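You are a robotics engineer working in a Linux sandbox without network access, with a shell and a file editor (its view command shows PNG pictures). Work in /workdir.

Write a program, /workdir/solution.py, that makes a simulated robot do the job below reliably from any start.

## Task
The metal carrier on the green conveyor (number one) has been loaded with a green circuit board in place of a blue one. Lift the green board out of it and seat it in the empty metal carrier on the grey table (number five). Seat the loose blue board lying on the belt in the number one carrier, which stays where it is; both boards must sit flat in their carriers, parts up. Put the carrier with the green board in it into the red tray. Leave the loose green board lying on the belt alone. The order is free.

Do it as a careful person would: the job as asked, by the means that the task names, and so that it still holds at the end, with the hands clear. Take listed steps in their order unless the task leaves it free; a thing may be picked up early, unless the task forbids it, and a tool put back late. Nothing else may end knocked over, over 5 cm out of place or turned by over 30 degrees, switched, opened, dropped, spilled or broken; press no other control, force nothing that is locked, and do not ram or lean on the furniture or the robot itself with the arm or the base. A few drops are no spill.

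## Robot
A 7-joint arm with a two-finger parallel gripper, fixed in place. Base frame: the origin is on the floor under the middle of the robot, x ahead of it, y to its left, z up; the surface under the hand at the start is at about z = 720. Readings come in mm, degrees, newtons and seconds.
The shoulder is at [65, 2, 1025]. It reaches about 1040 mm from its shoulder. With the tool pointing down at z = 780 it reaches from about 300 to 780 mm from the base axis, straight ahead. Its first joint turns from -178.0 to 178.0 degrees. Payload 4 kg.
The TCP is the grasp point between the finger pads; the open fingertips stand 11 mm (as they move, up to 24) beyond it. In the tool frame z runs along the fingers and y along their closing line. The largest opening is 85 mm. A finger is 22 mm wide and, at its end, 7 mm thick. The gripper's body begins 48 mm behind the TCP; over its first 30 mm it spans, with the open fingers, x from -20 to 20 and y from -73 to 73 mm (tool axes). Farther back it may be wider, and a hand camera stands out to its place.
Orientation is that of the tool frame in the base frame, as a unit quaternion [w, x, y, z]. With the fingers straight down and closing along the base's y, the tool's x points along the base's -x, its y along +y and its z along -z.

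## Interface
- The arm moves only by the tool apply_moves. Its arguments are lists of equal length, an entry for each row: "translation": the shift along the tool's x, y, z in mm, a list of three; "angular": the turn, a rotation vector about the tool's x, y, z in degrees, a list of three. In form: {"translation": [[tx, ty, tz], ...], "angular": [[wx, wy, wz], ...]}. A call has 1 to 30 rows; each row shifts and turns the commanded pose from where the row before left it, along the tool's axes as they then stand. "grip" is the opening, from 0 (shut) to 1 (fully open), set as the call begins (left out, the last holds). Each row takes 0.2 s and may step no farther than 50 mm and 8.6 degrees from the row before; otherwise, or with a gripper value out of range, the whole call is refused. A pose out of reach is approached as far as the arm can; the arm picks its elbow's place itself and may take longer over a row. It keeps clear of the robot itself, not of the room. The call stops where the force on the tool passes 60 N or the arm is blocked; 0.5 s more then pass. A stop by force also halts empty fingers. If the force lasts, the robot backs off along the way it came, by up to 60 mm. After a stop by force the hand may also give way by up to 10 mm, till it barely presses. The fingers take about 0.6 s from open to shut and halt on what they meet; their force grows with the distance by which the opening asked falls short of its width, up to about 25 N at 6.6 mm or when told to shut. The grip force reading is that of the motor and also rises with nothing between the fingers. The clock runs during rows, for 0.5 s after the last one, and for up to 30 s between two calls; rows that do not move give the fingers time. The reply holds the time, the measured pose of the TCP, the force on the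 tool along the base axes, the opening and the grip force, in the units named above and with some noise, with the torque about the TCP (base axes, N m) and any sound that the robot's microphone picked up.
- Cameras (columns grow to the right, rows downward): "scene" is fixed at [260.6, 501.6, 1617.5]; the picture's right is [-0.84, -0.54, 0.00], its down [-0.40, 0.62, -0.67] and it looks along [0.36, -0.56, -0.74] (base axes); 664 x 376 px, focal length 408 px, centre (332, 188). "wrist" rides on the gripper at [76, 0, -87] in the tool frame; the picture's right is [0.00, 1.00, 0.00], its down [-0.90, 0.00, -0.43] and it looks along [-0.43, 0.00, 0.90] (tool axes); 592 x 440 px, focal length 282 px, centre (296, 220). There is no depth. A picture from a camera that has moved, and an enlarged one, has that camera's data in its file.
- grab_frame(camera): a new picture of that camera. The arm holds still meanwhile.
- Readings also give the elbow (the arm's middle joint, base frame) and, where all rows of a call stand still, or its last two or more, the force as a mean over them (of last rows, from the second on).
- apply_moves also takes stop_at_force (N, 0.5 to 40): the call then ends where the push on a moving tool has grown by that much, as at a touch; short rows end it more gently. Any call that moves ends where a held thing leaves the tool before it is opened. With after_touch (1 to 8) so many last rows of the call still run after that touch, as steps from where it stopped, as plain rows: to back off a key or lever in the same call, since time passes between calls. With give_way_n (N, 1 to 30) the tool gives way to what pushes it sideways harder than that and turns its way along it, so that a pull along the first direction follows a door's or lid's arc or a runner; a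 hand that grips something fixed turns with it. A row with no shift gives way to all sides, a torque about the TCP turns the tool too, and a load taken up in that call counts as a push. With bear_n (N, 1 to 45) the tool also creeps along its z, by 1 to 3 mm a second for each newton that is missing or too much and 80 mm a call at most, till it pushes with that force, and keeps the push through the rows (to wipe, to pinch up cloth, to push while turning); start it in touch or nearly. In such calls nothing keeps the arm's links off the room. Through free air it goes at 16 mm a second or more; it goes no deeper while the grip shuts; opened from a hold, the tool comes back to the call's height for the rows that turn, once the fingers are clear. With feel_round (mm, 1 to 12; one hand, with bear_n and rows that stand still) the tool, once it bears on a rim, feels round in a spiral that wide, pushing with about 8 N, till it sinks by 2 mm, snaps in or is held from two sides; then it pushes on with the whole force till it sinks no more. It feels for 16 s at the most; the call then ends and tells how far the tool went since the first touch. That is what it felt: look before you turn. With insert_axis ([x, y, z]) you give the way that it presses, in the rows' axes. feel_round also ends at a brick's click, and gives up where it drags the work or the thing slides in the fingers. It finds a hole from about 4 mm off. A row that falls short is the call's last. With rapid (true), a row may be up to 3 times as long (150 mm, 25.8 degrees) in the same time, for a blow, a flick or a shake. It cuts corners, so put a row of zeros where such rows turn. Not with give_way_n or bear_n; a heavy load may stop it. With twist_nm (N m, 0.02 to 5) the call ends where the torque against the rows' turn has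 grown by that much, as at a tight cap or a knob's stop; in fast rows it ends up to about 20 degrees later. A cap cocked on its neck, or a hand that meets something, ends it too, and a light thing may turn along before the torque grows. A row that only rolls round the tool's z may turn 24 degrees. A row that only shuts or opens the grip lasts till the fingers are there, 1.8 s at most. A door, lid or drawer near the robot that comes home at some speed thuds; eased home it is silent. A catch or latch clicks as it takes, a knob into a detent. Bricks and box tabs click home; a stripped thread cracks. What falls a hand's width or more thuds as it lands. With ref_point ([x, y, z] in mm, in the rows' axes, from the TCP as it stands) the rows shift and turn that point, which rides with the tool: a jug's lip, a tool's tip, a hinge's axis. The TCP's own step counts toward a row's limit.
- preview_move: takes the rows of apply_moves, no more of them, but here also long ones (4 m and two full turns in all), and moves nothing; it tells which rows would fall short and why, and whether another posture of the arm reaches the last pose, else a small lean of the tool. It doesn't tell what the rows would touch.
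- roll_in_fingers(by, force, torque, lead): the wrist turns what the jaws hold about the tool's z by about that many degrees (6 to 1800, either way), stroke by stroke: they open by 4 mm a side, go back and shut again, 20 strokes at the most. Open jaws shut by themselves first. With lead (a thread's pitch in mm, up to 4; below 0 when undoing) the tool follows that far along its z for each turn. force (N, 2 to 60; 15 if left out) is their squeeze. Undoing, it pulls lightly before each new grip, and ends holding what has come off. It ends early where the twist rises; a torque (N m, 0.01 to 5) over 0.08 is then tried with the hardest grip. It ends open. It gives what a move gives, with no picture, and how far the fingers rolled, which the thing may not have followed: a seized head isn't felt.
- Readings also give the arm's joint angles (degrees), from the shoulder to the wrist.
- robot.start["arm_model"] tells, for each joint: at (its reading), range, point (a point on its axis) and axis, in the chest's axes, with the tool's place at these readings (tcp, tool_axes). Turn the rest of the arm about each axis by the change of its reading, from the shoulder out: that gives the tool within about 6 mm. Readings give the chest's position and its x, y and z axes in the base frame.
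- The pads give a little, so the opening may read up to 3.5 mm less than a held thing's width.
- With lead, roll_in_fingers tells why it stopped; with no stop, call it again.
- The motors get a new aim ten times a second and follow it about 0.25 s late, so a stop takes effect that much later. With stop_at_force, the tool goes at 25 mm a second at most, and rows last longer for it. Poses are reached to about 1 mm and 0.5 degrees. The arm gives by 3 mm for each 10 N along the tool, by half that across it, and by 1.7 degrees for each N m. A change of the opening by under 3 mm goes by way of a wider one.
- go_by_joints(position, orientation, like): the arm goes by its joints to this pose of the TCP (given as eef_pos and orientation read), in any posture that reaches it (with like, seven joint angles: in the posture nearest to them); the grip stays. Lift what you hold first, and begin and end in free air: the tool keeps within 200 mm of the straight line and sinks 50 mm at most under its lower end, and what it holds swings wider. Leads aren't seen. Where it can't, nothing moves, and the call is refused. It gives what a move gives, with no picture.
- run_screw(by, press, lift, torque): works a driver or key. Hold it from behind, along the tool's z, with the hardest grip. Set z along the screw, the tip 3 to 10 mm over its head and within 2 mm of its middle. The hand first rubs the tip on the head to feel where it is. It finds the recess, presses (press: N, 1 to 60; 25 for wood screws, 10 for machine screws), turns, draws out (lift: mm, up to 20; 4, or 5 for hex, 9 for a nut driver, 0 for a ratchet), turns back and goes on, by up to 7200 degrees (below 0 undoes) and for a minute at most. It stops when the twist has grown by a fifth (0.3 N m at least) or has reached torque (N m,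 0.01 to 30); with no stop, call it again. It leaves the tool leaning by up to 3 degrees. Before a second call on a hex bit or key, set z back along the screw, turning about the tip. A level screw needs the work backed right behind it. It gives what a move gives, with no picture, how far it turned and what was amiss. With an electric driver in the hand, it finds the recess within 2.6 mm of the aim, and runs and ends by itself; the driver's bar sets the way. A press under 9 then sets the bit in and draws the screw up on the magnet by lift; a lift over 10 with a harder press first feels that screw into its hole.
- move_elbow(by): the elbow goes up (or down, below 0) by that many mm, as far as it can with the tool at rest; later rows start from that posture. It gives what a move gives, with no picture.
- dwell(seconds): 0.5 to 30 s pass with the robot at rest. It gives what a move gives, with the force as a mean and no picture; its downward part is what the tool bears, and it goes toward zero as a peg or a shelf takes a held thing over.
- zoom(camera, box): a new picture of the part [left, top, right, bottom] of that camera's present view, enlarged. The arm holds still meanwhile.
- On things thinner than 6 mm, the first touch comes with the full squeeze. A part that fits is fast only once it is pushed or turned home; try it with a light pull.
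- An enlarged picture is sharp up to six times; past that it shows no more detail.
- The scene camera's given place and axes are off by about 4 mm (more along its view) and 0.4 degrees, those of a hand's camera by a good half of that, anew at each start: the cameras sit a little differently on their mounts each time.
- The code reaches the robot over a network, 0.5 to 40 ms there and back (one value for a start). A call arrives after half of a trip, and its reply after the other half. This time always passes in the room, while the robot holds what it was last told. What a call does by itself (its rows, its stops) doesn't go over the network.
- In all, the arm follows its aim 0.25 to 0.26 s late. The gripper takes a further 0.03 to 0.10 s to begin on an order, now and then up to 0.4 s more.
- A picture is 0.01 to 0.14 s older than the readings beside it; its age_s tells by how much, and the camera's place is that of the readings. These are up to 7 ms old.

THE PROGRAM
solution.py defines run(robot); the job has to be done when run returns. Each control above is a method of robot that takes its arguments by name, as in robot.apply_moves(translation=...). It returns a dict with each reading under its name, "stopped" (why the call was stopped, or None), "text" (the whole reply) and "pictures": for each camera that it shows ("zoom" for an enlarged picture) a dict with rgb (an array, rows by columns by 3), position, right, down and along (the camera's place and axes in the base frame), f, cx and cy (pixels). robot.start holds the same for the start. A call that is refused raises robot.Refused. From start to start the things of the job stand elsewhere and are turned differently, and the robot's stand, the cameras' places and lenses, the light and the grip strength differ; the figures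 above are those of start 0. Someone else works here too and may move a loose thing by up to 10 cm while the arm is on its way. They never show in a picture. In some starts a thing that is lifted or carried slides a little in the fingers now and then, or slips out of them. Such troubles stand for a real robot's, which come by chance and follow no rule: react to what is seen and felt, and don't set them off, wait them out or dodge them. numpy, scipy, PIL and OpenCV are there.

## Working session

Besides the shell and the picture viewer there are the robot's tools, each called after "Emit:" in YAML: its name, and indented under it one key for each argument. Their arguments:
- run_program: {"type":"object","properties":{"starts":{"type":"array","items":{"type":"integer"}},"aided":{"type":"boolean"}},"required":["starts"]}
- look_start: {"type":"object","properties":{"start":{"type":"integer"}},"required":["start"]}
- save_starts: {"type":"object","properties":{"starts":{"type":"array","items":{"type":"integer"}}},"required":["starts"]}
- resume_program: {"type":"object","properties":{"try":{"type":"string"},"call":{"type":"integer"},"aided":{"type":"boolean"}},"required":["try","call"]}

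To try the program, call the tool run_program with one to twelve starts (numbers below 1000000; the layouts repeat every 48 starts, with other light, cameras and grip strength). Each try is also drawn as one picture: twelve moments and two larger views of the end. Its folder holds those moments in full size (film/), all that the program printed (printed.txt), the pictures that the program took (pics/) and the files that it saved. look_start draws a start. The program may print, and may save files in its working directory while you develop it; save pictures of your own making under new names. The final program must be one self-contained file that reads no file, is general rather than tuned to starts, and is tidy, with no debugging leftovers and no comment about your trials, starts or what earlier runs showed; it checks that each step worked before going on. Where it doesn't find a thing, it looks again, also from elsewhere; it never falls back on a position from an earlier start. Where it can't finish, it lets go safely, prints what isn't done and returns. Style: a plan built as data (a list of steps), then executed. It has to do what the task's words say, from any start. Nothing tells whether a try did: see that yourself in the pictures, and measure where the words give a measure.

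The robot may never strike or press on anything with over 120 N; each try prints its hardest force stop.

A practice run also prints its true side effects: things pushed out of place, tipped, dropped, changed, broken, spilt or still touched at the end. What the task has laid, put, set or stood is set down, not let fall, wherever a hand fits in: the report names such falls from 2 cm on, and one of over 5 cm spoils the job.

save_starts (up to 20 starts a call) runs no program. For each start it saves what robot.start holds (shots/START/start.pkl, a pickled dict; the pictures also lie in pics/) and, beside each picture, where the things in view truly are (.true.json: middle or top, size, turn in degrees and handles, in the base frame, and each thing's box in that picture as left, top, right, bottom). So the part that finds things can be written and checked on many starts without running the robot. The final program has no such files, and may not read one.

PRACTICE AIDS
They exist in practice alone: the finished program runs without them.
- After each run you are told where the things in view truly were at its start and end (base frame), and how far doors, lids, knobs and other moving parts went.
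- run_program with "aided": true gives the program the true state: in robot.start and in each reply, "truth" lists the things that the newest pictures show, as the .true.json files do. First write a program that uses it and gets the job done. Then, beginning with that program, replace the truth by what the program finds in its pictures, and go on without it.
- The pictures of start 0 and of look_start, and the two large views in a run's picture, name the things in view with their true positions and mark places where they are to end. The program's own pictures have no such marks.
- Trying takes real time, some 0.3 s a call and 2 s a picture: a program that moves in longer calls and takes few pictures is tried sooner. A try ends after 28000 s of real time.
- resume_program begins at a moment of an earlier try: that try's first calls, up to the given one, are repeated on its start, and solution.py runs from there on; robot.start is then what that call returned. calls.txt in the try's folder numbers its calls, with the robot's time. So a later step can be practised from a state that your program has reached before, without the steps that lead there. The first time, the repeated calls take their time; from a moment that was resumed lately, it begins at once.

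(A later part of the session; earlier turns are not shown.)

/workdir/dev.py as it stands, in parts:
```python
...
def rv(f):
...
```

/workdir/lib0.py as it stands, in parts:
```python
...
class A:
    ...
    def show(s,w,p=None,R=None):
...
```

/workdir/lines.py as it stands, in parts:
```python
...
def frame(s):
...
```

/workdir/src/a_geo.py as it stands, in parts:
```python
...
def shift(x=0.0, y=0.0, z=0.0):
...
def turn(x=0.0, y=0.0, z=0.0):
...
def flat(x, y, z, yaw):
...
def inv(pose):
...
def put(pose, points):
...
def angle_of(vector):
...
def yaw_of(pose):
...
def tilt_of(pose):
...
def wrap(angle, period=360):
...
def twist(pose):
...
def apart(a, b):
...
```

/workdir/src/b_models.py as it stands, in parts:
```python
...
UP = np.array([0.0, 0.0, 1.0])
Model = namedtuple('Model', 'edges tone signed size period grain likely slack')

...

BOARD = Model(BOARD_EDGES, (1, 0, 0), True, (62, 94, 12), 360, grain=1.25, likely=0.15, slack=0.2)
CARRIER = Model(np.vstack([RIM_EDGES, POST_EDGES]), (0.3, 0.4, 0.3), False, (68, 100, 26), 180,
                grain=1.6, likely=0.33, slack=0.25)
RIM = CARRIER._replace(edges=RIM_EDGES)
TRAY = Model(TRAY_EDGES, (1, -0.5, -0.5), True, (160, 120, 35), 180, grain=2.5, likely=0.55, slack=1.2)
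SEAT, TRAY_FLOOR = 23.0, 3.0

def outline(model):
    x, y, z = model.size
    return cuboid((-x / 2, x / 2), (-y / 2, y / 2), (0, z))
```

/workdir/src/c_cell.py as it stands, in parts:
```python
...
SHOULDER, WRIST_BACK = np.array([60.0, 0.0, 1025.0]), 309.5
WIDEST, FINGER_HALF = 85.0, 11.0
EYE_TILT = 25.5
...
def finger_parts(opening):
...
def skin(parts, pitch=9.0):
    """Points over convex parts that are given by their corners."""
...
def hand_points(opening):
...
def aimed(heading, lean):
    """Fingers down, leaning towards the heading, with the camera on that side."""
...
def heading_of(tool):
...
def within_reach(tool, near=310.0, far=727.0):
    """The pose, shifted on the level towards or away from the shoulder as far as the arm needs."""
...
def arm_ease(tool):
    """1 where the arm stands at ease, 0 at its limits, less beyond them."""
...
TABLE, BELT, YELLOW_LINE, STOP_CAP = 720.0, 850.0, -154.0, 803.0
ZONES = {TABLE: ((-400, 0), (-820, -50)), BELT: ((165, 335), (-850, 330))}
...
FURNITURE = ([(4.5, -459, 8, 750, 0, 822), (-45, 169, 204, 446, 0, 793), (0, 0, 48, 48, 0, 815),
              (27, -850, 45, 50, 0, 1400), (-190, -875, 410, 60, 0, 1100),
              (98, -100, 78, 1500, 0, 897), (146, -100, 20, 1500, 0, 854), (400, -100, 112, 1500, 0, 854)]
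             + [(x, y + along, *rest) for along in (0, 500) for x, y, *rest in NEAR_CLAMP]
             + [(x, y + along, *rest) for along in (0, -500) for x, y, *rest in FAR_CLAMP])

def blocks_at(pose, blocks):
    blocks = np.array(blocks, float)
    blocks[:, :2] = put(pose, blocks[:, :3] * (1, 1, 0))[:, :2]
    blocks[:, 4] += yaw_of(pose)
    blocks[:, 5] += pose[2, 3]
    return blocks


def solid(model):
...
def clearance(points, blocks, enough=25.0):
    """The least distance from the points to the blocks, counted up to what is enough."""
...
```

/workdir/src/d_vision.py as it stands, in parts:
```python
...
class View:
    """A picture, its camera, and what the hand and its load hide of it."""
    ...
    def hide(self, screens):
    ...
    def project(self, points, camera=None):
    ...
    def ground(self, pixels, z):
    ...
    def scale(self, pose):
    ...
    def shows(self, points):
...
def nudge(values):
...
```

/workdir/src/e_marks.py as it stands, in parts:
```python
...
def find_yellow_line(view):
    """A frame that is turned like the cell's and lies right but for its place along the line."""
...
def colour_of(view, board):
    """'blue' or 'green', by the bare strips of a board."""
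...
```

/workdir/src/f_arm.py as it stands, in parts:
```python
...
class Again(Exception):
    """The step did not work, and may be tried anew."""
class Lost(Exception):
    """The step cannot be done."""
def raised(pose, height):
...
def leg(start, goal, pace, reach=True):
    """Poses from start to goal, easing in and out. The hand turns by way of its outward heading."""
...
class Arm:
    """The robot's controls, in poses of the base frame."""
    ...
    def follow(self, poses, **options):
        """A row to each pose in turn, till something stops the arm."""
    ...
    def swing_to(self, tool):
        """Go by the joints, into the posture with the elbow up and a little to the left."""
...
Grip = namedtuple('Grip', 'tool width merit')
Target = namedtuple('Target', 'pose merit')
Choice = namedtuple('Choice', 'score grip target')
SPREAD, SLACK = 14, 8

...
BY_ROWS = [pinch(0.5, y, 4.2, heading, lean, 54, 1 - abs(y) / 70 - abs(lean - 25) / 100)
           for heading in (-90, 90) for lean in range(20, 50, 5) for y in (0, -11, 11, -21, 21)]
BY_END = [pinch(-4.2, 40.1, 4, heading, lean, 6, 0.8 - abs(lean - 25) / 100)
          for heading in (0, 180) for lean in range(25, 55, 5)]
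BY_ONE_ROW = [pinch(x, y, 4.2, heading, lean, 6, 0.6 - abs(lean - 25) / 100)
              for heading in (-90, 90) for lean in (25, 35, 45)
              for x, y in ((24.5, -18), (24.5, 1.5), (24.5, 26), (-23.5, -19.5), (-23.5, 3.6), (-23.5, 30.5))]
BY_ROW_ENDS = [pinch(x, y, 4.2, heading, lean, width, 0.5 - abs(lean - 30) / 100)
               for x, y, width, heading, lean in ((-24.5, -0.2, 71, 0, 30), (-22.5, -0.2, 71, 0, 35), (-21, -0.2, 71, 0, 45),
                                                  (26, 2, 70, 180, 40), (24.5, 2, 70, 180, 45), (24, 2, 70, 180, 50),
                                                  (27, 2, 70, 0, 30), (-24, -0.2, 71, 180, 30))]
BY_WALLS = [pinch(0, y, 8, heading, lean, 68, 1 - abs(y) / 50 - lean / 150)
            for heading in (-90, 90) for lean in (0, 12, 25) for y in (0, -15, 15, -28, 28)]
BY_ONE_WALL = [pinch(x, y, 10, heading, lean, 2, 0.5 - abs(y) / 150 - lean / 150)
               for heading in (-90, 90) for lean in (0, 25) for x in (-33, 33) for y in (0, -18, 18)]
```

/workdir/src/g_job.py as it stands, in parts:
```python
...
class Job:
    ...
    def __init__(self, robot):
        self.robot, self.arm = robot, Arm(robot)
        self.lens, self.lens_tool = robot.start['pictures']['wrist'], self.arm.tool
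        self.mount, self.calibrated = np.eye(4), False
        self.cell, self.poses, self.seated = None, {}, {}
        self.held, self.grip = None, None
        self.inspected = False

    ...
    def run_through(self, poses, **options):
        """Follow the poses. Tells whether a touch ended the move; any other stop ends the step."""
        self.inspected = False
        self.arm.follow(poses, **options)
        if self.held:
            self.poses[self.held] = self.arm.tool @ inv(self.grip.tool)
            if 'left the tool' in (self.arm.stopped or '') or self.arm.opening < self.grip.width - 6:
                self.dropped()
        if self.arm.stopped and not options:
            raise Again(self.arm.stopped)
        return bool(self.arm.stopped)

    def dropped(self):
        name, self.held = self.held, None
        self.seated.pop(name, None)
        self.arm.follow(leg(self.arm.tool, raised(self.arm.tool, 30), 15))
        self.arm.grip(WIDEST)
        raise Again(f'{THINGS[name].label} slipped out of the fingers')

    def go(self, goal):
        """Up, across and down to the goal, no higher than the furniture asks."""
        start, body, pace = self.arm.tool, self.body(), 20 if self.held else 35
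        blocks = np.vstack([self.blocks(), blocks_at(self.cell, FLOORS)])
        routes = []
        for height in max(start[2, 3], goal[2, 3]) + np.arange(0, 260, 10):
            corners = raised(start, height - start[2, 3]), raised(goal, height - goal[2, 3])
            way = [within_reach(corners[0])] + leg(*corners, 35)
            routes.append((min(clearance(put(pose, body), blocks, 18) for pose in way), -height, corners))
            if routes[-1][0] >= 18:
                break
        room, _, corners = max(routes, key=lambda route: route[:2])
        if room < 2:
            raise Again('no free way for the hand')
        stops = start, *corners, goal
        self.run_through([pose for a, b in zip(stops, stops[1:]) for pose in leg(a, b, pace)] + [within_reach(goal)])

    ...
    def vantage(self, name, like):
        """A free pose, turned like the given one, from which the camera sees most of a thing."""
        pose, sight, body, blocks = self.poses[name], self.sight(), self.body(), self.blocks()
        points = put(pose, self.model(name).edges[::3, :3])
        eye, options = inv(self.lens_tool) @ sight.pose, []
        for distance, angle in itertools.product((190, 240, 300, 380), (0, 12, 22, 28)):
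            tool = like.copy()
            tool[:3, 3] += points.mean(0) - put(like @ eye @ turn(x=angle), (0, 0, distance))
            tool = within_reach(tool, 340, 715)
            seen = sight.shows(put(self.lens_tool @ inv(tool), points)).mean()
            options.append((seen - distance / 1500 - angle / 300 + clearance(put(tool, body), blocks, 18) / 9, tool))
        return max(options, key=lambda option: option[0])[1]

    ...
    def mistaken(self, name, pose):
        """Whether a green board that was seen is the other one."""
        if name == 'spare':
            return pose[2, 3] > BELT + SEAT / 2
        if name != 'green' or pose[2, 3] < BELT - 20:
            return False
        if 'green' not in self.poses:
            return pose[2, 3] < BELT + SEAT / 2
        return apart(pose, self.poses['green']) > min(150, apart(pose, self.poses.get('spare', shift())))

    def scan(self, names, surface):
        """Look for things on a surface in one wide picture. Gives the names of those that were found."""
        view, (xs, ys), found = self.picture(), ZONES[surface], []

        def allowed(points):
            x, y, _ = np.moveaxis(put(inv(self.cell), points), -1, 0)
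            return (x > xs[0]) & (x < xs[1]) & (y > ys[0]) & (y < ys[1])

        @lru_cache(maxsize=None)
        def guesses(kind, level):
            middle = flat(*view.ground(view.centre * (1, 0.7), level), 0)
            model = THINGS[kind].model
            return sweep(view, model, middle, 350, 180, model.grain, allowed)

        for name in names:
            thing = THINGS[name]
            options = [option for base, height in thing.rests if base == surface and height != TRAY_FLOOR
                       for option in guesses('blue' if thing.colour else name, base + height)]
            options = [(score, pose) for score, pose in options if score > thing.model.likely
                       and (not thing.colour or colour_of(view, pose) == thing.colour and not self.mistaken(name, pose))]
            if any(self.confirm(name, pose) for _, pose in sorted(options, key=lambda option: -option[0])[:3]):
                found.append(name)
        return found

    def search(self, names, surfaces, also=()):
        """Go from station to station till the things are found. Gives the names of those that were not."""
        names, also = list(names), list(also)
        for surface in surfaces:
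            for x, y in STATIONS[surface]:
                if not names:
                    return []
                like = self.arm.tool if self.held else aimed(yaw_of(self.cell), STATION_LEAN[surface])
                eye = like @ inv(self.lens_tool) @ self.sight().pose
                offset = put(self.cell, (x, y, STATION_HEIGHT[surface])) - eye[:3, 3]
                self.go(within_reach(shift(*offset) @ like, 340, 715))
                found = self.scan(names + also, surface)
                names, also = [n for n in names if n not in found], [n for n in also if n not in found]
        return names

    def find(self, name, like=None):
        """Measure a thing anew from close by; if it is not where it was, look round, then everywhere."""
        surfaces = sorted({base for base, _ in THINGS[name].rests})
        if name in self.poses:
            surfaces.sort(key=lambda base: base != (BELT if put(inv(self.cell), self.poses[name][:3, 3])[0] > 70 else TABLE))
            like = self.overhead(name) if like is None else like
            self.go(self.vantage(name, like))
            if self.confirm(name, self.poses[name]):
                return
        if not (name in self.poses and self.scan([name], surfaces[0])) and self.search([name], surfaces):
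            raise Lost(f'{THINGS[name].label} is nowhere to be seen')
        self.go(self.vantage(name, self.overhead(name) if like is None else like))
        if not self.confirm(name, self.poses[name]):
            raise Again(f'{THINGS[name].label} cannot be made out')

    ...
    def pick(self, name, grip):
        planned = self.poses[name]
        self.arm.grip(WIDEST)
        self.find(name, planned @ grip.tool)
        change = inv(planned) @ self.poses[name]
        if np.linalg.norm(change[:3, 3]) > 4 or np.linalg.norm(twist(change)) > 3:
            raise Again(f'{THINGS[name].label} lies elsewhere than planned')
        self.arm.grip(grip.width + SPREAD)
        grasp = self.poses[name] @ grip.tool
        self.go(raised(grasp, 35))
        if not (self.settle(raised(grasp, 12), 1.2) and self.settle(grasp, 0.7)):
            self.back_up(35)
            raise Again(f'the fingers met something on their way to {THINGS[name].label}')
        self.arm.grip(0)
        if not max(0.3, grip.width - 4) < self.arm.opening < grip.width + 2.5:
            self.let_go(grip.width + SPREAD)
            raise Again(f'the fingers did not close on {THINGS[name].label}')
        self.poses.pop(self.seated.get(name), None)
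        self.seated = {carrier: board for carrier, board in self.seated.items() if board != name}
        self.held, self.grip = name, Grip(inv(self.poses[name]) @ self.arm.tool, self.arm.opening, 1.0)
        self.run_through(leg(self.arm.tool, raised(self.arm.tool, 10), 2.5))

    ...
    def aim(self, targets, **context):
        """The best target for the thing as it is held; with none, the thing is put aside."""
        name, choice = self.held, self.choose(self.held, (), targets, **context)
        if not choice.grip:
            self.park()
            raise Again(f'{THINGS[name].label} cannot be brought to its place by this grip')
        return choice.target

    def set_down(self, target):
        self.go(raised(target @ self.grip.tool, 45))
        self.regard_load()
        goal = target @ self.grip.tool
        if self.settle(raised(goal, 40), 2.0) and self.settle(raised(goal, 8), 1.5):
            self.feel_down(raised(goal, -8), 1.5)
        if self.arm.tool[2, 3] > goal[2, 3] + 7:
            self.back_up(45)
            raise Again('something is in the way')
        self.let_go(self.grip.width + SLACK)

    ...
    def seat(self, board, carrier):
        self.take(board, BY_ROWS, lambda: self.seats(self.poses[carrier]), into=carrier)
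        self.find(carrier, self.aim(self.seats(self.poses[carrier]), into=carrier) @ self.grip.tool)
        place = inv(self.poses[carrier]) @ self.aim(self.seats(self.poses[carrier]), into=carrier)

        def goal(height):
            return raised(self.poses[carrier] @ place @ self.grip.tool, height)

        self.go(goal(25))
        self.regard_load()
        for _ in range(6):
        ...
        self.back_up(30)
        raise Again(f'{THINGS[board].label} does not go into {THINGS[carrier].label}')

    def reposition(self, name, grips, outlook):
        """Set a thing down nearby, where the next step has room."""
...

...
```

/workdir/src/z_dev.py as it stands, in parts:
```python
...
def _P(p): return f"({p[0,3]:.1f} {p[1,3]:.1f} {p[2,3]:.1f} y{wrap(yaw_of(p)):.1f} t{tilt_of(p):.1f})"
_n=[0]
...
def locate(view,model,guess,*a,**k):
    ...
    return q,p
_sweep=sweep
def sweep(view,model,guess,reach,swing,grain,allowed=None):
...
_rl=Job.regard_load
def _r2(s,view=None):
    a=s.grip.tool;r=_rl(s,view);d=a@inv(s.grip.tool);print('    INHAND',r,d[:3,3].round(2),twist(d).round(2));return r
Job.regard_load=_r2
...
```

View /workdir/v/a.png

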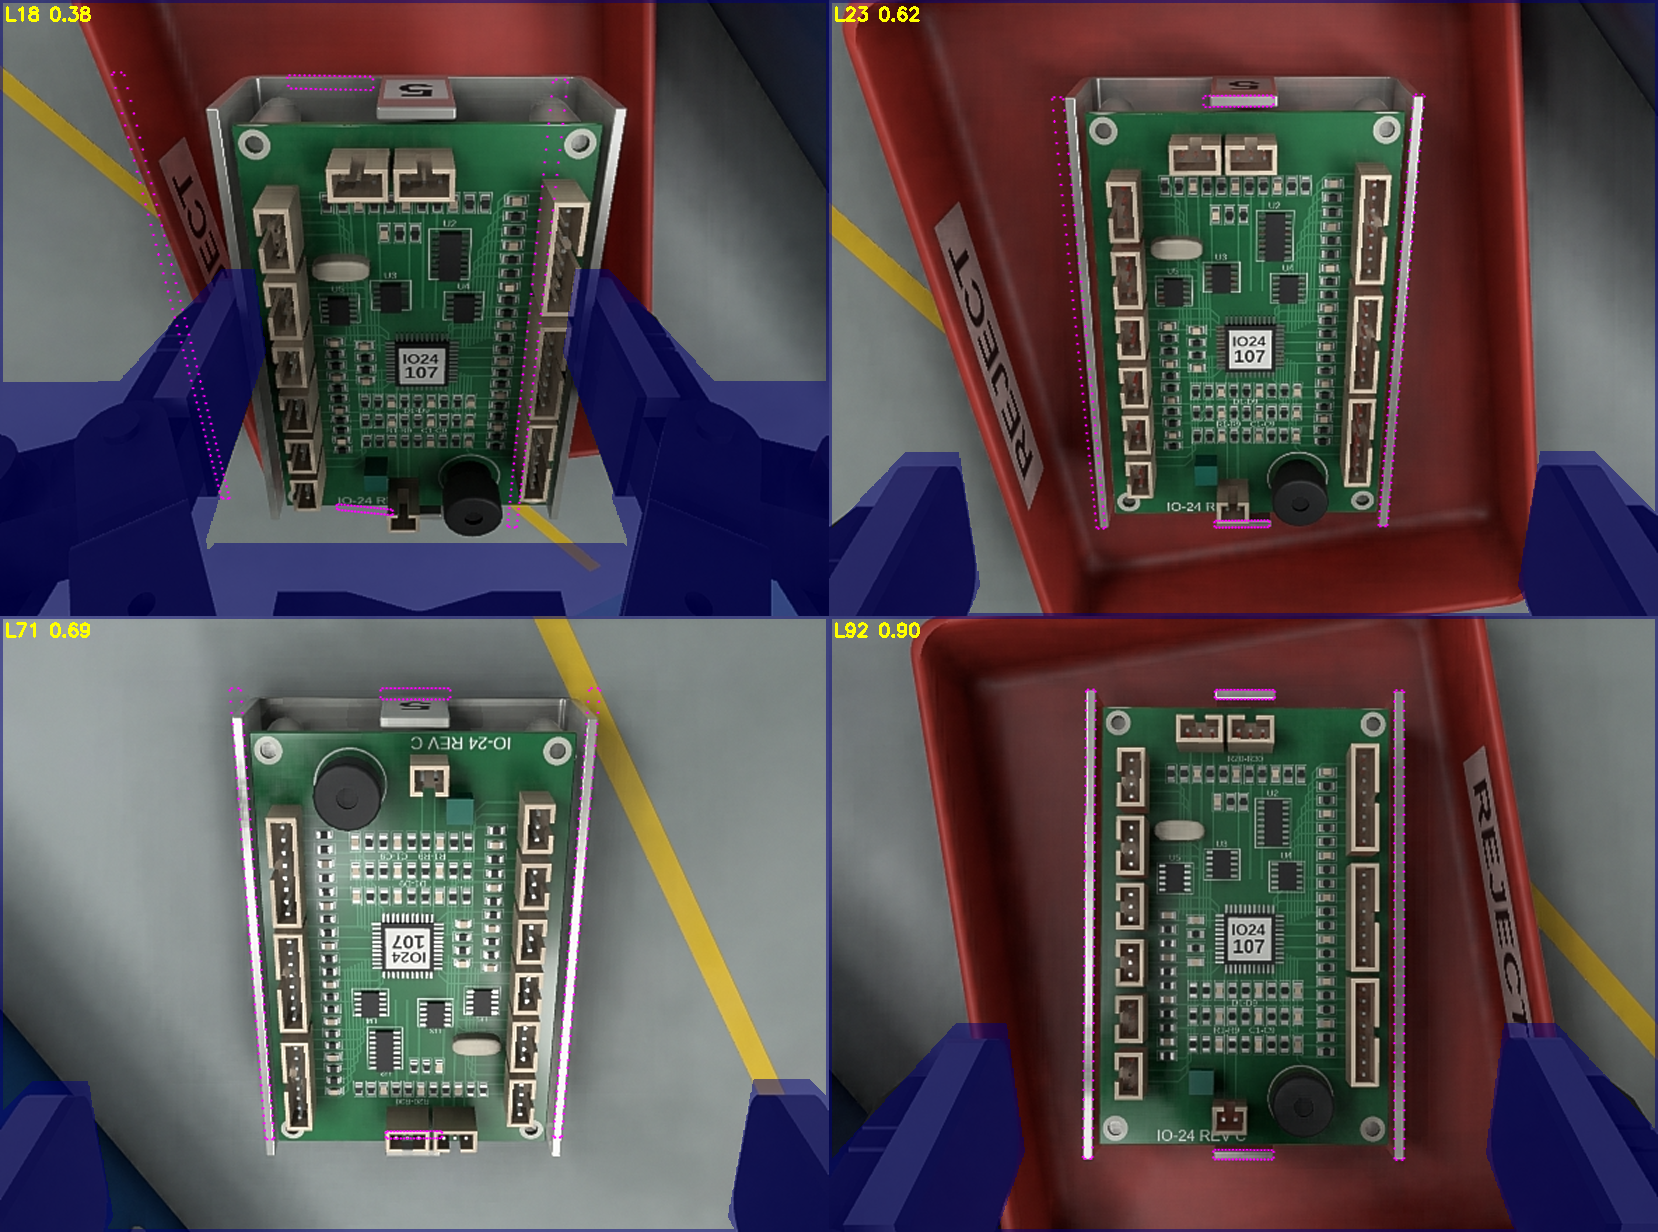

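```bash
cd /workdir; mkdir -p old; cp -r src old/src_ctx2; rm src/g_job.py src/h_plan.py
cat > src/g_layout.py <<'EOF'


# ---------------------------------------------------------------- where the things lie, and the room they leave

Thing = namedtuple('Thing', 'label model colour surfaces rests')
THINGS = {'one': Thing('carrier one', CARRIER, None, (BELT,), (0.0,)),
          'five': Thing('carrier five', CARRIER, None, (TABLE,), (0.0,)),
          'tray': Thing('the red tray', TRAY, None, (TABLE,), (0.0,)),
          'green': Thing('the green board', BOARD, 'green', (TABLE, BELT), (PINS, SEAT)),
          'blue': Thing('the blue board', BOARD, 'blue', (BELT, TABLE), (PINS, SEAT)),
          'spare': Thing('the loose green board', BOARD, 'green', (BELT,), (PINS,))}
DUE = {'five': 'green', 'one': 'blue'}
SPOTS = {TABLE: ((-150, -125, -100), range(-700, -120, 25)), BELT: ((215, 235, 255, 275), range(-600, 250, 25))}

Target = namedtuple('Target', 'pose merit')
Goal = namedtuple('Goal', 'targets into outlook', defaults=(None, None))
Choice = namedtuple('Choice', 'score grip target')


def margin(points, blocks):
    """1 where the points are well clear of the blocks, 0 where they all but touch."""
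    return max(0.0, clearance(points, blocks, 12) - 2) / 10


class Layout:
    """The cell's frame and the poses of the things in it."""

    def __init__(self, cell, poses):
        self.cell, self.poses = cell, poses

    def surface_under(self, pose):
        return BELT if (inv(self.cell) @ pose)[0, 3] > 70 else TABLE

    def in_tray(self, pose):
        return 'tray' in self.poses and (np.abs((inv(self.poses['tray']) @ pose)[:2, 3]) < (70, 50)).all()

    def rest_under(self, name, pose):
        """The level at which the thing would lie flat, at or near this pose."""
        floor = self.surface_under(pose) + TRAY_FLOOR * (name != 'tray' and self.in_tray(pose))
        return min((floor + rest for rest in THINGS[name].rests), key=lambda level: abs(level - pose[2, 3]))

    def lies_flat(self, name, pose, within=1.4):
        return np.abs(put(pose, underside(THINGS[name].model))[:, 2] - self.rest_under(name, pose)).max() < within

    def stack(self, name):
        """The thing, with the board or carrier that lies right on or under it."""
        pose = self.poses[name]
        return [other for other, there in self.poses.items()
                if other != 'tray' and apart(there, pose) < 40 and abs(there[2, 3] - pose[2, 3]) < 35]

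    def blocks(self, *skip):
        things = [blocks_at(pose, solid(THINGS[name].model)) for name, pose in self.poses.items() if name not in skip]
        return np.vstack([blocks_at(self.cell, FURNITURE), *things])

    def ease(self, tool, opening, blocks):
        """From 0 to 1, how much room arm and hand have in a pose."""
        arm = arm_ease(tool)
        if arm <= 0:
            return 0.0
        hand = put(tool, hand_points(round(opening)))
        return arm * margin(hand, blocks) * np.clip((hand[:, 2].min() - self.surface_under(tool) - 1) / 4, 0, 1)

    def takes(self, name, grips):
        """The grips, each rated for the room it has where the thing lies."""
        pose, blocks = self.poses[name], self.blocks(*self.stack(name))
        return [grip._replace(merit=grip.merit * self.ease(pose @ grip.tool, grip.width + SPREAD, blocks))
                for grip in grips]

    def choose(self, name, grips, goal):
        """The grip and target that leave most room, also for what is to follow."""
        model, grips = THINGS[name].model, sorted(grips, key=lambda grip: -grip.merit)
        blocks = self.blocks(goal.into, *(self.stack(name) if model is CARRIER else [name]))
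        shape, best = skin([outline(model)]), Choice(0.0, None, None)
        for target in sorted(goal.targets, key=lambda target: -target.merit):
            if grips[0].merit * target.merit <= best.score:
                break
            merit, here = target.merit * margin(put(target.pose, shape), blocks), best
            for grip in grips:
                if grip.merit * merit <= here.score:
                    break
                score = grip.merit * merit * self.ease(target.pose @ grip.tool, grip.width + SLACK, blocks)
                if score > here.score:
                    here = Choice(score, grip, target.pose)
            if goal.outlook and here is not best:
                outlook = goal.outlook(Layout(self.cell, {**self.poses, name: target.pose}), name)
                here = here._replace(score=here.score * outlook)
            if here.score > best.score:
                best = here
        return best

    def seats(self, board):
        carrier = next(carrier for carrier in DUE if DUE[carrier] == board)
        return Goal([Target(self.poses[carrier] @ flat(0, 0, SEAT, yaw), 1.0) for yaw in (0, 180)], carrier)

    def tray_places(self, _):
        lengthwise = itertools.product((0, -10, 10), (0, -4, 4), (90, 80, 100, 70, 110))
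        crosswise = itertools.product((0, -12, 12, -22, 22), [0], [0])
        return Goal([Target(self.poses['tray'] @ flat(x, y, TRAY_FLOOR, yaw + flip),
                            1 - (abs(x) + abs(y) + abs(yaw - 90) / 5) / 200)
                     for x, y, yaw in (*lengthwise, *crosswise) for flip in (0, 180)])

    def free_spots(self, name):
        """Places on the surface under a thing, the nearer and the less turned the better."""
        thing, pose = THINGS[name], self.poses[name]
        surface = self.surface_under(pose) if thing.model is BOARD else TABLE
        spots = [self.cell @ flat(x, y, surface + thing.rests[0], yaw)
                 for x, y, yaw in itertools.product(*SPOTS[surface], range(0, 360, 15))]
        return Goal([Target(spot, np.exp(-(apart(spot, pose) + abs(wrap(yaw_of(spot) - yaw_of(pose)))) / 900))
                     for spot in spots if apart(spot, pose) < 280 and not self.in_tray(spot)])

    def handy_spots(self, name):
        return self.free_spots(name)._replace(outlook=Layout.handiness)

    def handiness(self, name):
        """From 0 to 1, how well a board can be seated from where it lies, or a carrier be loaded and lifted."""
        if name in DUE:
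            return self.handiness(DUE[name]) * max(grip.merit for grip in self.takes(name, BY_WALLS))
        return self.choose(name, self.takes(name, BY_ROWS), self.seats(name)).score
EOF
cat > src/h_job.py <<'EOF'


# ---------------------------------------------------------------- the robot at work

STATIONS = {TABLE: [(-45, -400), (-45, -200), (-45, -600), (-140, -300), (-140, -550)],
            BELT: [(190, -450), (190, -100), (190, 150), (150, -280), (190, -620)]}
STATION_HEIGHT, STATION_LEAN = {TABLE: 1110.0, BELT: 1160.0}, {TABLE: 5.0, BELT: EYE_TILT}
AGREED, HANDY = 0.55, 0.4


class Mover:
    """Moves the hand and its load about the cell."""

    def __init__(self, robot):
        self.robot, self.arm = robot, Arm(robot)
        self.poses = {}
        self.layout = Layout(None, self.poses)
        self.loaded, self.astray = set(), set()
        self.held, self.grip = None, None
        self.inspected = False

    def face(self, name):
        """What a thing is known by in a picture: a loaded carrier by its board."""
        return DUE[name] if name in self.loaded else name

    def note(self, name, pose):
        self.poses[name] = pose
        for carrier in self.loaded:
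            if name == carrier:
                self.poses[DUE[carrier]] = pose @ shift(z=SEAT)
            elif name == DUE[carrier]:
                self.poses[carrier] = pose @ shift(z=-SEAT)

    def load(self):
        """The corners of each thing that the hand holds, in the tool frame."""
        return [put(inv(self.arm.tool) @ self.poses[name], outline(THINGS[name].model))
                for name in {self.held, self.face(self.held)} if name]

    def body(self):
        hand = hand_points(round(min(self.arm.opening, WIDEST)))
        return np.vstack([hand, skin(self.load())]) if self.held else hand

    def obstacles(self):
        return np.vstack([self.layout.blocks(self.held, self.face(self.held)), blocks_at(self.layout.cell, LOW_AIR)])

    def run_through(self, poses, **options):
        """Follow the poses. Tells whether a touch ended a guarded move; any other stop ends the step."""
        self.inspected = False
        self.arm.follow(poses, **options)
        if self.held:
            self.note(self.held, self.arm.tool @ inv(self.grip.tool))
            if 'left the tool' in (self.arm.stopped or '') or self.arm.opening < self.grip.width - 6:
                self.dropped()
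        if self.arm.stopped and not options:
            raise Again(self.arm.stopped)
        return bool(self.arm.stopped)

    def dropped(self):
        name, pose, self.held = self.held, self.poses[self.held], None
        self.astray.add(name)
        self.note(name, flat(*pose[:2, 3], self.layout.surface_under(pose) + THINGS[name].rests[0], yaw_of(pose)))
        self.back_up(30)
        self.arm.grip(WIDEST)
        raise Again(f'{THINGS[name].label} slipped out of the fingers')

    def go(self, goal):
        """Up, across and down to the goal, no higher than the furniture asks."""
        start, body, blocks, routes = self.arm.tool, self.body(), self.obstacles(), []
        for height in min(start[2, 3], goal[2, 3]) + np.arange(0, 380, 10):
            corners = [raised(pose, max(0, height - pose[2, 3])) for pose in (start, goal)]
            way = [within_reach(corners[0])] + leg(*corners, 35)
            routes.append((min(clearance(put(pose, body), blocks, 18) for pose in way), -height, corners))
            if routes[-1][0] >= 18:
                break
        room, _, corners = max(routes, key=lambda route: route[:2])
        if room < 2:
            raise Again('no free way for the hand')
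        stops, pace = (start, *corners, goal), 20 if self.held else 35
        self.run_through([pose for a, b in zip(stops, stops[1:]) for pose in leg(a, b, pace)] + [within_reach(goal)])

    def settle(self, goal, within):
        """Short, guarded moves till the hand stands within a tolerance of the goal. False at a touch."""
        for _ in range(7):
            miss = inv(goal) @ self.arm.tool
            if np.abs(miss[:3, 3]).max() < within and np.linalg.norm(twist(miss)) < within + 0.2:
                break
            if self.run_through(leg(self.arm.tool, goal, 5, reach=False), stop_at_force=5):
                return False
        return True

    def feel_down(self, goal, pace):
        self.run_through(leg(self.arm.tool, goal, pace, reach=False), stop_at_force=3)

    def back_up(self, height, pace=6):
        self.run_through(leg(self.arm.tool, raised(self.arm.tool, height), pace, reach=False))

    def let_go(self, opening):
        self.held = None
        self.arm.grip(opening)
        self.back_up(35)


class Looker(Mover):
    """Finds and measures the things with the hand camera."""

    def __init__(self, robot):
        super().__init__(robot)
        self.lens = robot.start['pictures']['wrist']
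        self.eye = inv(self.arm.tool) @ View(self.lens).pose
        self.mount, self.calibrated = np.eye(4), False
        self.view = self.preview(self.arm.tool)

    def screens(self, tool, load=True):
        return [put(tool, part) for part in finger_parts(self.arm.opening) + (self.load() if load else [])]

    def preview(self, tool):
        """The camera as it would stand with the hand in a pose, to tell what it would show."""
        place = zip(('right', 'down', 'along', 'position'), (tool @ self.eye)[:3].T)
        return View({**self.lens, **dict(place)}, self.mount, self.screens(tool))

    def look(self, model=None, pose=None, border=18, load=True):
        """A new picture, enlarged on a part if one is given; the load is masked in it unless it is the subject."""
        if model is None:
            picture = self.robot.grab_frame(camera='wrist')['pictures']['wrist']
        else:
            sight = self.preview(self.arm.tool)
            pixels, size = sight.project(put(pose, outline(model))), np.array(sight.rgb.shape[1::-1])
            half = size / 2 * np.clip(((np.ptp(pixels, axis=0) + 2 * border * sight.scale(pose)) / size).max(), 1 / 6, 1)
            middle = np.clip((pixels.min(0) + pixels.max(0)) / 2, half, size - half)
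            box = [int(round(limit)) for limit in (*(middle - half), *(middle + half))]
            picture = self.robot.zoom(camera='wrist', box=box)['pictures']['zoom']
        self.view = View(picture, self.mount, self.screens(self.arm.tool, load))
        return self.view

    def vantage(self, name, like):
        """A free pose, turned like the given one, from which the camera sees most of a thing."""
        points = put(self.poses[name], THINGS[name].model.edges[::3, :3])
        sight, body, blocks, options = self.preview(like), self.body(), self.obstacles(), []
        for distance, angle in itertools.product((190, 240, 300, 380), (0, 12, 22, 28)):
            offset = points.mean(0) - put(sight.pose @ turn(x=angle), (0, 0, distance))
            tool = within_reach(shift(*offset) @ like, 340, 715)
            seen = sight.shows(put(like @ inv(tool), points)).mean()
            options.append((seen - distance / 1500 - angle / 300 + clearance(put(tool, body), blocks, 18) / 9, tool))
        return max(options, key=lambda option: option[0])[1]

    def overhead(self, name):
        """A turn of the hand in which the camera looks straight down on a thing."""
        near = apart(self.arm.tool, self.poses[name]) < 60
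        return aimed(heading_of(self.arm.tool) if near else angle_of(self.poses[name][:3, 3] - SHOULDER), EYE_TILT)

    def recognise(self, name, guess, least=AGREED, tilts=((0, 0),), reach=14):
        """Where the last picture shows the thing near a guess, or None."""
        thing = THINGS[name]
        for tilt in tilts:
            agreed, pose = locate(self.view, thing.model, guess @ turn(*tilt), reach, 9)
            if agreed >= least and (not thing.colour or colour_of(self.view, pose) == thing.colour):
                return pose
        return None

    def confirm(self, name, guess, **options):
        """Look closely for a thing near a guess, and note its pose if it is there."""
        model = THINGS[name].model
        self.look(model, guess)
        pose = self.recognise(name, guess, **options)
        if pose is None or self.mistaken(name, pose):
            return False
        if self.layout.lies_flat(name, pose, 1.4 if self.calibrated else 9):
            place = self.view.ground(self.view.project(pose[:3, 3]), self.layout.rest_under(name, pose))
            pose = fit(self.view, model, flat(*place, yaw_of(pose)), 3, (2.4 * model.slack,))[1]
        self.note(name, pose)
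        return True

    def mistaken(self, name, pose):
        """Whether a green board that was seen is the other one."""
        if name == 'spare':
            return pose[2, 3] > BELT + SEAT / 2
        if name != 'green' or self.layout.surface_under(pose) == TABLE:
            return False
        if 'green' not in self.poses:
            return pose[2, 3] < BELT + SEAT / 2
        return apart(pose, self.poses['green']) > min(200, apart(pose, self.poses.get('spare', shift())))

    def scan(self, names, surface):
        """Look for things on a surface in one wide picture. Gives the names of those that were found."""
        view, (xs, ys), found = self.look(), ZONES[surface], []

        def allowed(points):
            x, y, _ = np.moveaxis(put(inv(self.layout.cell), points), -1, 0)
            return (x > xs[0]) & (x < xs[1]) & (y > ys[0]) & (y < ys[1])

        for name in names:
            thing, options = THINGS[name], []
            for rest in thing.rests:
                middle = flat(*view.ground(view.centre * (1, 0.7), surface + rest), 0)
                options += sweep(view, thing.model, middle, 350, 180, thing.model.grain, allowed)
            guesses = [pose for score, pose in sorted(options, key=lambda option: -option[0])
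                       if score > thing.model.likely and not self.mistaken(name, pose)
                       and (not thing.colour or colour_of(view, pose) == thing.colour)]
            tilts = TILTS if name in self.astray else TILTS[:1]
            if any(self.confirm(name, guess, tilts=tilts) for guess in guesses[:3]):
                found.append(name)
        return found

    def search(self, names, surface, also=()):
        """Go from station to station till the things are found. Gives the names of those that were not."""
        for x, y in STATIONS[surface]:
            if names:
                like = self.arm.tool if self.held else aimed(yaw_of(self.layout.cell), STATION_LEAN[surface])
                offset = put(self.layout.cell, (x, y, STATION_HEIGHT[surface])) - (like @ self.eye)[:3, 3]
                self.go(within_reach(shift(*offset) @ like, 340, 715))
                found = self.scan([*names, *also], surface)
                names, also = ([name for name in group if name not in found] for group in (names, also))
        return names

    def find(self, name, like=None):
        """Measure a thing anew from close by; if it is not where it was, look round, then everywhere."""
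        name = self.face(name)
        thing, last = THINGS[name], self.layout.surface_under(self.poses[name])
        self.go(self.vantage(name, self.overhead(name) if like is None else like))
        if self.confirm(name, self.poses[name], least=thing.model.sure):
            return
        surfaces = sorted(thing.surfaces, key=lambda surface: surface != last)
        if not self.scan([name], surfaces[0]) and all(self.search([name], surface) for surface in surfaces):
            raise Lost(f'{thing.label} is nowhere to be seen')
        self.go(self.vantage(name, self.overhead(name) if like is None else like))
        if not self.confirm(name, self.poses[name]):
            raise Again(f'{thing.label} cannot be made out')

    def revisit(self, name, like):
        """Measure a thing anew; if it has moved, the step has to be planned anew."""
        planned = self.poses[name]
        self.find(name, like)
        change = inv(planned) @ self.poses[name]
        if np.linalg.norm(change[:3, 3]) > 5 or np.linalg.norm(twist(change)) > 4:
            raise Again(f'{THINGS[name].label} has moved')

    def regard_load(self, border=18):
        """Measure how the held thing sits in the fingers. Tells whether it was seen."""
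        name = self.face(self.held)
        self.look(THINGS[name].model, self.poses[name], border, load=False)
        axis = self.poses[name][:3, :3].T @ self.arm.tool[:3, 1]
        pose = self.recognise(name, self.poses[name], tilts=np.outer((0, -7, 7, -14, 14), axis), reach=22)
        if pose is not None:
            self.note(name, pose)
            self.grip = self.grip._replace(tool=inv(self.poses[self.held]) @ self.arm.tool)
        return pose is not None

    def check_seat(self, carrier):
        """Look whether the board lies on the carrier's posts, inside its rim."""
        board = DUE[carrier]
        self.loaded.discard(carrier)
        self.find(board)
        pose = self.poses[board]
        level = self.layout.lies_flat(carrier, pose @ shift(z=-SEAT))
        agreed, rim = fit(self.view, RIM, pose @ shift(z=-SEAT), 3 if level else 6)
        inside = (np.abs(put(inv(rim) @ pose, underside(BOARD)) - SEAT * UP) < (32.8, 48.8, 1.6)).all()
        if inside and agreed > (0.35 if level else RIM.sure):
            self.loaded.add(carrier)
            self.note(board, pose)
        return carrier in self.loaded


class Handler(Looker):
    """Picks things up and sets them down. A goal is a method of Layout that lists a thing's targets."""

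    def pick(self, name, grip):
        self.arm.grip(WIDEST)
        self.revisit(name, self.poses[name] @ grip.tool)
        self.arm.grip(grip.width + SPREAD)
        grasp = self.poses[name] @ grip.tool
        self.go(raised(grasp, 35))
        if not (self.settle(raised(grasp, 12), 1.5) and self.settle(grasp, 0.7)):
            self.back_up(35)
            raise Again(f'the fingers met something on their way to {THINGS[name].label}')
        self.arm.grip(0)
        if not max(0.3, grip.width - 4) < self.arm.opening < grip.width + 2.5:
            self.let_go(grip.width + SPREAD)
            raise Again(f'the fingers did not close on {THINGS[name].label}')
        self.loaded = {carrier for carrier in self.loaded if DUE[carrier] != name}
        self.held, self.grip = name, Grip(inv(self.poses[name]) @ self.arm.tool, self.arm.opening, 1.0)
        self.back_up(10, 2.5)

    def take(self, name, grips, goal, least=0.0):
        """Have the thing in the hand, by a grip that suits the goal. False if there is no such grip."""
        if self.held not in (None, name):
            self.park()
        if not self.held:
            choice = self.layout.choose(name, self.layout.takes(name, grips), goal(self.layout, name))
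            if choice.score <= least:
                return False
            self.pick(name, choice.grip)
        return True

    def aim(self, goal):
        """The best target for the thing as it is held; with none, the thing is put aside."""
        name = self.held
        choice = self.layout.choose(name, [self.grip], goal(self.layout, name))
        if choice.grip:
            return choice.target
        if goal is Layout.free_spots:
            raise Lost(f'no place to set {THINGS[name].label} down')
        self.park()
        raise Again(f'{THINGS[name].label} cannot be brought to its place by this grip')

    def set_down(self, target):
        self.go(raised(target @ self.grip.tool, 45))
        self.regard_load()
        goal = target @ self.grip.tool
        if self.settle(raised(goal, 40), 2.5) and self.settle(raised(goal, 10), 1.5):
            self.feel_down(raised(goal, -8), 1.5)
        if self.arm.tool[2, 3] > goal[2, 3] + 12:
            self.back_up(45)
            raise Again('something is in the way')
        self.note(self.held, shift(*(self.arm.tool - goal)[:2, 3]) @ target)
        self.let_go(self.grip.width + SLACK)

    def park(self):
        self.set_down(self.aim(Layout.free_spots))

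    def insert(self, carrier):
        """Line the held board up with the carrier, seen in one picture, and lower it till it rests on the posts."""
        board, place = self.held, inv(self.poses[carrier]) @ self.aim(Layout.seats)

        def over(height):
            return raised(self.poses[carrier] @ place @ self.grip.tool, height)

        self.go(over(25))
        if not self.regard_load():
            self.park()
            raise Again(f'{THINGS[board].label} cannot be made out in the fingers')
        for _ in range(6):
            self.settle(over(5.5), 1.0)
            if not self.regard_load(12):
                break
            self.view.hide([put(self.poses[board], outline(BOARD) * (1, 1, 0.14))])
            agreed, rim = fit(self.view, RIM, self.poses[carrier])
            if agreed < 0.45:
                break
            self.note(carrier, rim)
            self.settle(over(4.5), 0.45)
            self.feel_down(over(-3), 0.8)
            if self.arm.tool[2, 3] < over(1.7)[2, 3]:
                return self.let_go(self.grip.width + SPREAD)
        self.back_up(30)
        raise Again(f'{THINGS[board].label} does not go into {THINGS[carrier].label}')
EOF
cat > src/i_plan.py <<'EOF'


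class Job(Handler):
    """The steps of the job, each with the test of whether it is done."""

    def find_cell(self):
        for _ in range(4):
            line = find_yellow_line(self.view)
            cell = None if line is None else find_cell(self.view, line)
            if cell is not None:
                along = np.clip(put(inv(cell), SHOULDER)[1], -400, -200)
                self.arm.swing_to(cell @ shift(-130, along, 1070) @ aimed(0, 5))
                self.layout.cell = cell
                return
            step = 40 * UP if line is None else 150 * line[:3, 1]
            self.run_through(leg(self.arm.tool, shift(*step) @ self.arm.tool, 35))
            self.look()
        raise Lost('the emergency stop beside the yellow line is nowhere to be seen')

    def knows_cell(self):
        return self.layout.cell is not None

    def survey(self):
        missing = (self.search([name for name in ('five', 'tray') if name not in self.poses], TABLE)
                   + self.search([name for name in ('green', 'blue') if name not in self.poses], BELT, ['spare']))
        if missing:
            raise Again('not seen: ' + ', '.join(THINGS[name].label for name in missing))
        self.note('one', self.poses['green'] @ shift(z=-SEAT))

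    def knows_parts(self):
        return 'one' in self.poses

    def calibrate(self):
        """Find how the camera sits on its mount, from three views of the green board."""
        sights, corners = [], underside(BOARD)
        for swing in 40, 0, -40:
            heading = angle_of(self.poses['green'][:3, 3] - SHOULDER) + swing
            self.go(self.vantage('green', aimed(heading, EYE_TILT + 5)))
            self.look(BOARD, self.poses['green'])
            pose = self.recognise('green', self.poses['green'])
            if pose is None:
                self.find('green')
                raise Again('the green board has moved')
            sights.append((self.view.given, inv(self.view.pose) @ pose))
        rest = flat(*pose[:2, 3], BELT + SEAT, yaw_of(pose))

        def errors(values):
            seen = [put(camera @ nudge(values[:6]) @ board, corners) for camera, board in sights]
            return np.r_[np.ravel(seen - put(rest @ nudge(values[6:]), corners)), values[:6] / (5, 5, 0.7, 5, 0.7, 0.7)]

        solved = least_squares(errors, np.zeros(9))
        if np.abs(solved.fun[:-6]).max() > 1.5:
            raise Again('the views of the green board disagree')
        self.mount, self.calibrated = nudge(solved.x[:6]), True
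        self.note('green', rest @ nudge(solved.x[6:]))
        self.note('one', self.poses['green'] @ shift(z=-SEAT))

    def is_calibrated(self):
        return self.calibrated

    def recover(self):
        name, board = next((name, self.face(name)) for name in self.astray)
        self.astray = {name, board}
        try:
            if name == board:
                self.find(name)
            elif not self.check_seat(name) and board not in self.layout.stack(name):
                self.find(name)
        finally:
            self.astray = set()

    def misses_nothing(self):
        return not self.astray

    def lay_ready(self, name):
        """Set a thing down nearby, where the next step has room."""
        grips = ANY_BOARD_GRIP if THINGS[name].model is BOARD else BY_WALLS + BY_ONE_WALL
        if not self.take(name, grips, Layout.handy_spots, self.layout.handiness(name) / 5):
            raise Lost(f'no better place for {THINGS[name].label} can be reached')
        self.set_down(self.aim(Layout.handy_spots))
        self.find(name)

    def lies_ready(self, name):
        if name in DUE and len(self.layout.stack(name)) > 1 or name in map(DUE.get, self.loaded):
            return True
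        if self.held == name:
            return abs(self.grip.width - BY_ROWS[0].width) < 5
        return self.layout.handiness(name) > HANDY

    def seat(self, carrier):
        board = DUE[carrier]
        if set(self.layout.stack(carrier)) - {carrier, board}:
            raise Lost(f'{THINGS[carrier].label} is not empty')
        if not self.take(board, BY_ROWS, Layout.seats):
            self.find(board)
            raise Again(f'no way to take {THINGS[board].label}')
        self.revisit(carrier, self.aim(Layout.seats) @ self.grip.tool)
        self.insert(carrier)
        if not self.check_seat(carrier):
            raise Again(f'{THINGS[board].label} does not lie flat in {THINGS[carrier].label}')

    def is_seated(self, carrier):
        return carrier in self.loaded and (carrier == 'five' or self.layout.lies_flat(carrier, self.poses[carrier]))

    def stow(self, carrier):
        if not self.take(carrier, BY_WALLS, Layout.tray_places):
            if self.take(DUE[carrier], BY_ROWS, Layout.free_spots):
                self.park()
            raise Again(f'no way to take {THINGS[carrier].label}')
        self.go(raised(self.aim(Layout.tray_places) @ self.grip.tool, 70))
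        if not self.confirm('tray', self.poses['tray'], least=TRAY.sure):
            self.find('tray', self.arm.tool)
        self.set_down(self.aim(Layout.tray_places))
        self.check_seat(carrier)

    def is_stowed(self, carrier):
        pose = self.poses[carrier]
        return self.held != carrier and self.layout.in_tray(pose) and self.layout.lies_flat(carrier, pose)

    def inspect(self):
        self.arm.grip(WIDEST)
        self.find('tray')
        for carrier in DUE:
            self.check_seat(carrier)
        self.inspected = True

    def is_inspected(self):
        return self.inspected

    def withdraw(self):
        if self.held:
            self.park()
        if self.knows_cell():
            self.run_through(leg(self.arm.tool, raised(self.arm.tool, 60), 10))


# ---------------------------------------------------------------- the plan

Step = namedtuple('Step', 'name act done things tries needs optional', defaults=((), False))
PARTS_FOUND, GREEN_SEATED = 'find the parts', 'seat the green board in carrier five'
STOWED, BLUE_SEATED = 'put carrier five into the red tray', 'seat the blue board in carrier one'
PLAN = [
    Step('find the cell', Job.find_cell, Job.knows_cell, [], 2),
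    Step(PARTS_FOUND, Job.survey, Job.knows_parts, [], 2, ['find the cell']),
    Step('calibrate the hand camera', Job.calibrate, Job.is_calibrated, [], 3, [PARTS_FOUND], optional=True),
    Step('find what has slipped', Job.recover, Job.misses_nothing, [], 12, [PARTS_FOUND], optional=True),
    Step('make room round carrier five', Job.lay_ready, Job.lies_ready, ['five'], 6, [PARTS_FOUND], optional=True),
    Step('lay the green board ready', Job.lay_ready, Job.lies_ready, ['green'], 6, [PARTS_FOUND], optional=True),
    Step(GREEN_SEATED, Job.seat, Job.is_seated, ['five'], 12, [PARTS_FOUND]),
    Step(STOWED, Job.stow, Job.is_stowed, ['five'], 10, [GREEN_SEATED]),
    Step('lay the blue board ready', Job.lay_ready, Job.lies_ready, ['blue'], 8, [PARTS_FOUND], optional=True),
    Step(BLUE_SEATED, Job.seat, Job.is_seated, ['one'], 12, [PARTS_FOUND]),
    Step('inspect the work', Job.inspect, Job.is_inspected, [], 4, [STOWED, BLUE_SEATED]),
]


def next_step(job, tries):
    """The first step that is not done, has what it needs and has tries left; and the steps done before it."""
    done = set()
    for step in PLAN:
        if done.issuperset(step.needs):
            if step.done(job, *step.things):
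                done.add(step.name)
            elif tries[step.name] > 0:
                return step, done
    return None, done


def run(robot):
    job, tries = Job(robot), {step.name: step.tries for step in PLAN}
    while True:
        step, done = next_step(job, tries)
        if step is None:
            break
        tries[step.name] -= 1
        print(step.name)
        try:
            step.act(job, *step.things)
        except (Again, robot.Refused) as trouble:
            print(f'  did not work: {trouble}')
        except Lost as trouble:
            print(f'  given up: {trouble}')
            tries[step.name] = 0
    try:
        job.withdraw()
    except (Again, Lost, robot.Refused) as trouble:
        print(f'could not clear the hand: {trouble}')
    for step in PLAN:
        if step.name not in done and not step.optional:
            print(f'NOT DONE: {step.name}')
EOF
python3 - <<'EOF'
import re
def sub(f,a,b):
    s=open(f).read(); assert a in s,(f,a); open(f,'w').write(s.replace(a,b))
sub('src/b_models.py',"period grain likely slack')","period grain likely sure slack')")
sub('src/b_models.py',"likely=0.15, slack=0.2)","likely=0.15, sure=0.55, slack=0.2)")
sub('src/b_models.py',"likely=0.33, slack=0.25)","likely=0.33, sure=0.7, slack=0.25)")
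sub('src/b_models.py',"likely=0.55, slack=1.2)","likely=0.55, sure=0.85, slack=1.2)")
sub('src/b_models.py',"SEAT, TRAY_FLOOR = 23.0, 3.0","PINS, SEAT, TRAY_FLOOR = 1.0, 23.0, 4.0\nTILTS = [(0, 0), (14, 0), (-14, 0), (0, 14), (0, -14), (0, 26), (0, -26)]")
sub('src/b_models.py',"""(-y / 2, y / 2), (0, z))
""","""(-y / 2, y / 2), (0, z))


def underside(model):
    return outline(model)[::2]
""")
sub('src/c_cell.py',"""

def blocks_at""","""LOW_AIR = [(-200, -100, 400, 1500, 0, TABLE + 25), (250, -100, 190, 1500, 0, BELT + 5)]


def blocks_at""")
sub('src/f_arm.py',"""Target = namedtuple('Target', 'pose merit')
Choice = namedtuple('Choice', 'score grip target')
""","")
sub('src/f_arm.py',"BY_WALLS = [","ANY_BOARD_GRIP = BY_ROWS + BY_END + BY_ONE_ROW + BY_ROW_ENDS\nBY_WALLS = [")
sub('src/z_dev.py',"""def _r2(s,view=None):
    a=s.grip.tool;r=_rl(s,view)""","""def _r2(s,*x):
    a=s.grip.tool;r=_rl(s,*x)""")
sub('src/z_dev.py',"_sweep=sweep","""_fit=fit
def fit(view,model,pose,*a,**k):
    q,p=_fit(view,model,pose,*a,**k)
    if model is RIM:
        _n[0]+=1;print(f"    L{_n[0]} rim q{q:.2f} {_P(p)} from {_P(pose)} s{view.scale(p):.1f}")
        _pk.dump(dict(rgb=view.rgb,given=view.given,pose=view.pose,f=view.f,centre=view.centre,free=view.free>0,model='rim',guess=pose,res=p,q=q,a=a,k=k),open(f'L{_n[0]}.pkl','wb'))
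    return q,p
_sweep=sweep""")
EOF
sed -n 45,62p src/b_models.py; sed -n 75,90p src/c_cell.py
cat > t3.py <<'EOF'
from dev import *
import lines,sys
for s in map(int,sys.argv[1:]):
    o,a=lines.frame(s);D=lines.things(s);L=Layout(flat(*o,0,a),{})
    for n,z in (('green',873),('blue',851),('five',720),('tray',720)): L.poses[n]=flat(*D[n][0][:2],z,D[n][1])
    L.poses['one']=L.poses['green']@shift(z=-23)
    def G(c):
        if not c.grip: return '0'
        t=c.grip.tool;return f"{c.score:.2f}/w{c.grip.width}L{tilt_of(t):.0f}m{c.grip.merit:.2f}"
    t=time.time();f=L.handiness('five');out=f"{s} five {f:.2f}"
    if f<HANDY:
        c=L.choose('five',L.takes('five',BY_WALLS+BY_ONE_WALL),L.handy_spots('five'));out+=f" -> {G(c)}"
        if c.grip: out+=f" d{apart(c.target,L.poses['five']):.0f}";L.poses['five']=c.target
    c=L.choose('green',L.takes('green',BY_ROWS),L.seats('green'));out+=f" seat {G(c)}"
    L.poses['green']=c.target
    c=L.choose('five',L.takes('five',BY_WALLS),L.tray_places('five'));out+=f" tray {G(c)}"
    if c.grip: e=inv(L.poses['tray'])@c.target;out+=f" {e[0,3]:.0f},{e[1,3]:.0f},{yaw_of(e)%180:.0f}"
    f=L.handiness('blue');out+=f" | blue {f:.2f}"
    if f<HANDY:
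        c=L.choose('blue',L.takes('blue',ANY_BOARD_GRIP),L.handy_spots('blue'));out+=f" -> {G(c)}"
        if c.grip: out+=f" d{apart(c.target,L.poses['blue']):.0f} t{wrap(yaw_of(c.target)-yaw_of(L.poses['blue'])):.0f}";L.poses['blue']=c.target
    out+=f" seat {G(L.choose('blue',L.takes('blue',BY_ROWS),L.seats('blue')))} {time.time()-t:.1f}s"
    print(out,flush=True)
EOF
(python3 t3.py $(seq 0 19) > v/p1.txt 2>&1 &) ; timeout 550 python3 t3.py $(seq 20 39) > v/p2.txt 2>&1; sleep 5; cat v/p1.txt v/p2.txt
```

```text
BOARD = Model(BOARD_EDGES, (1, 0, 0), True, (62, 94, 12), 360, grain=1.25, likely=0.15, sure=0.55, slack=0.2)
CARRIER = Model(np.vstack([RIM_EDGES, POST_EDGES]), (0.3, 0.4, 0.3), False, (68, 100, 26), 180,
                grain=1.6, likely=0.33, sure=0.7, slack=0.25)
RIM = CARRIER._replace(edges=RIM_EDGES)
TRAY = Model(TRAY_EDGES, (1, -0.5, -0.5), True, (160, 120, 35), 180, grain=2.5, likely=0.55, sure=0.85, slack=1.2)
PINS, SEAT, TRAY_FLOOR = 1.0, 23.0, 4.0
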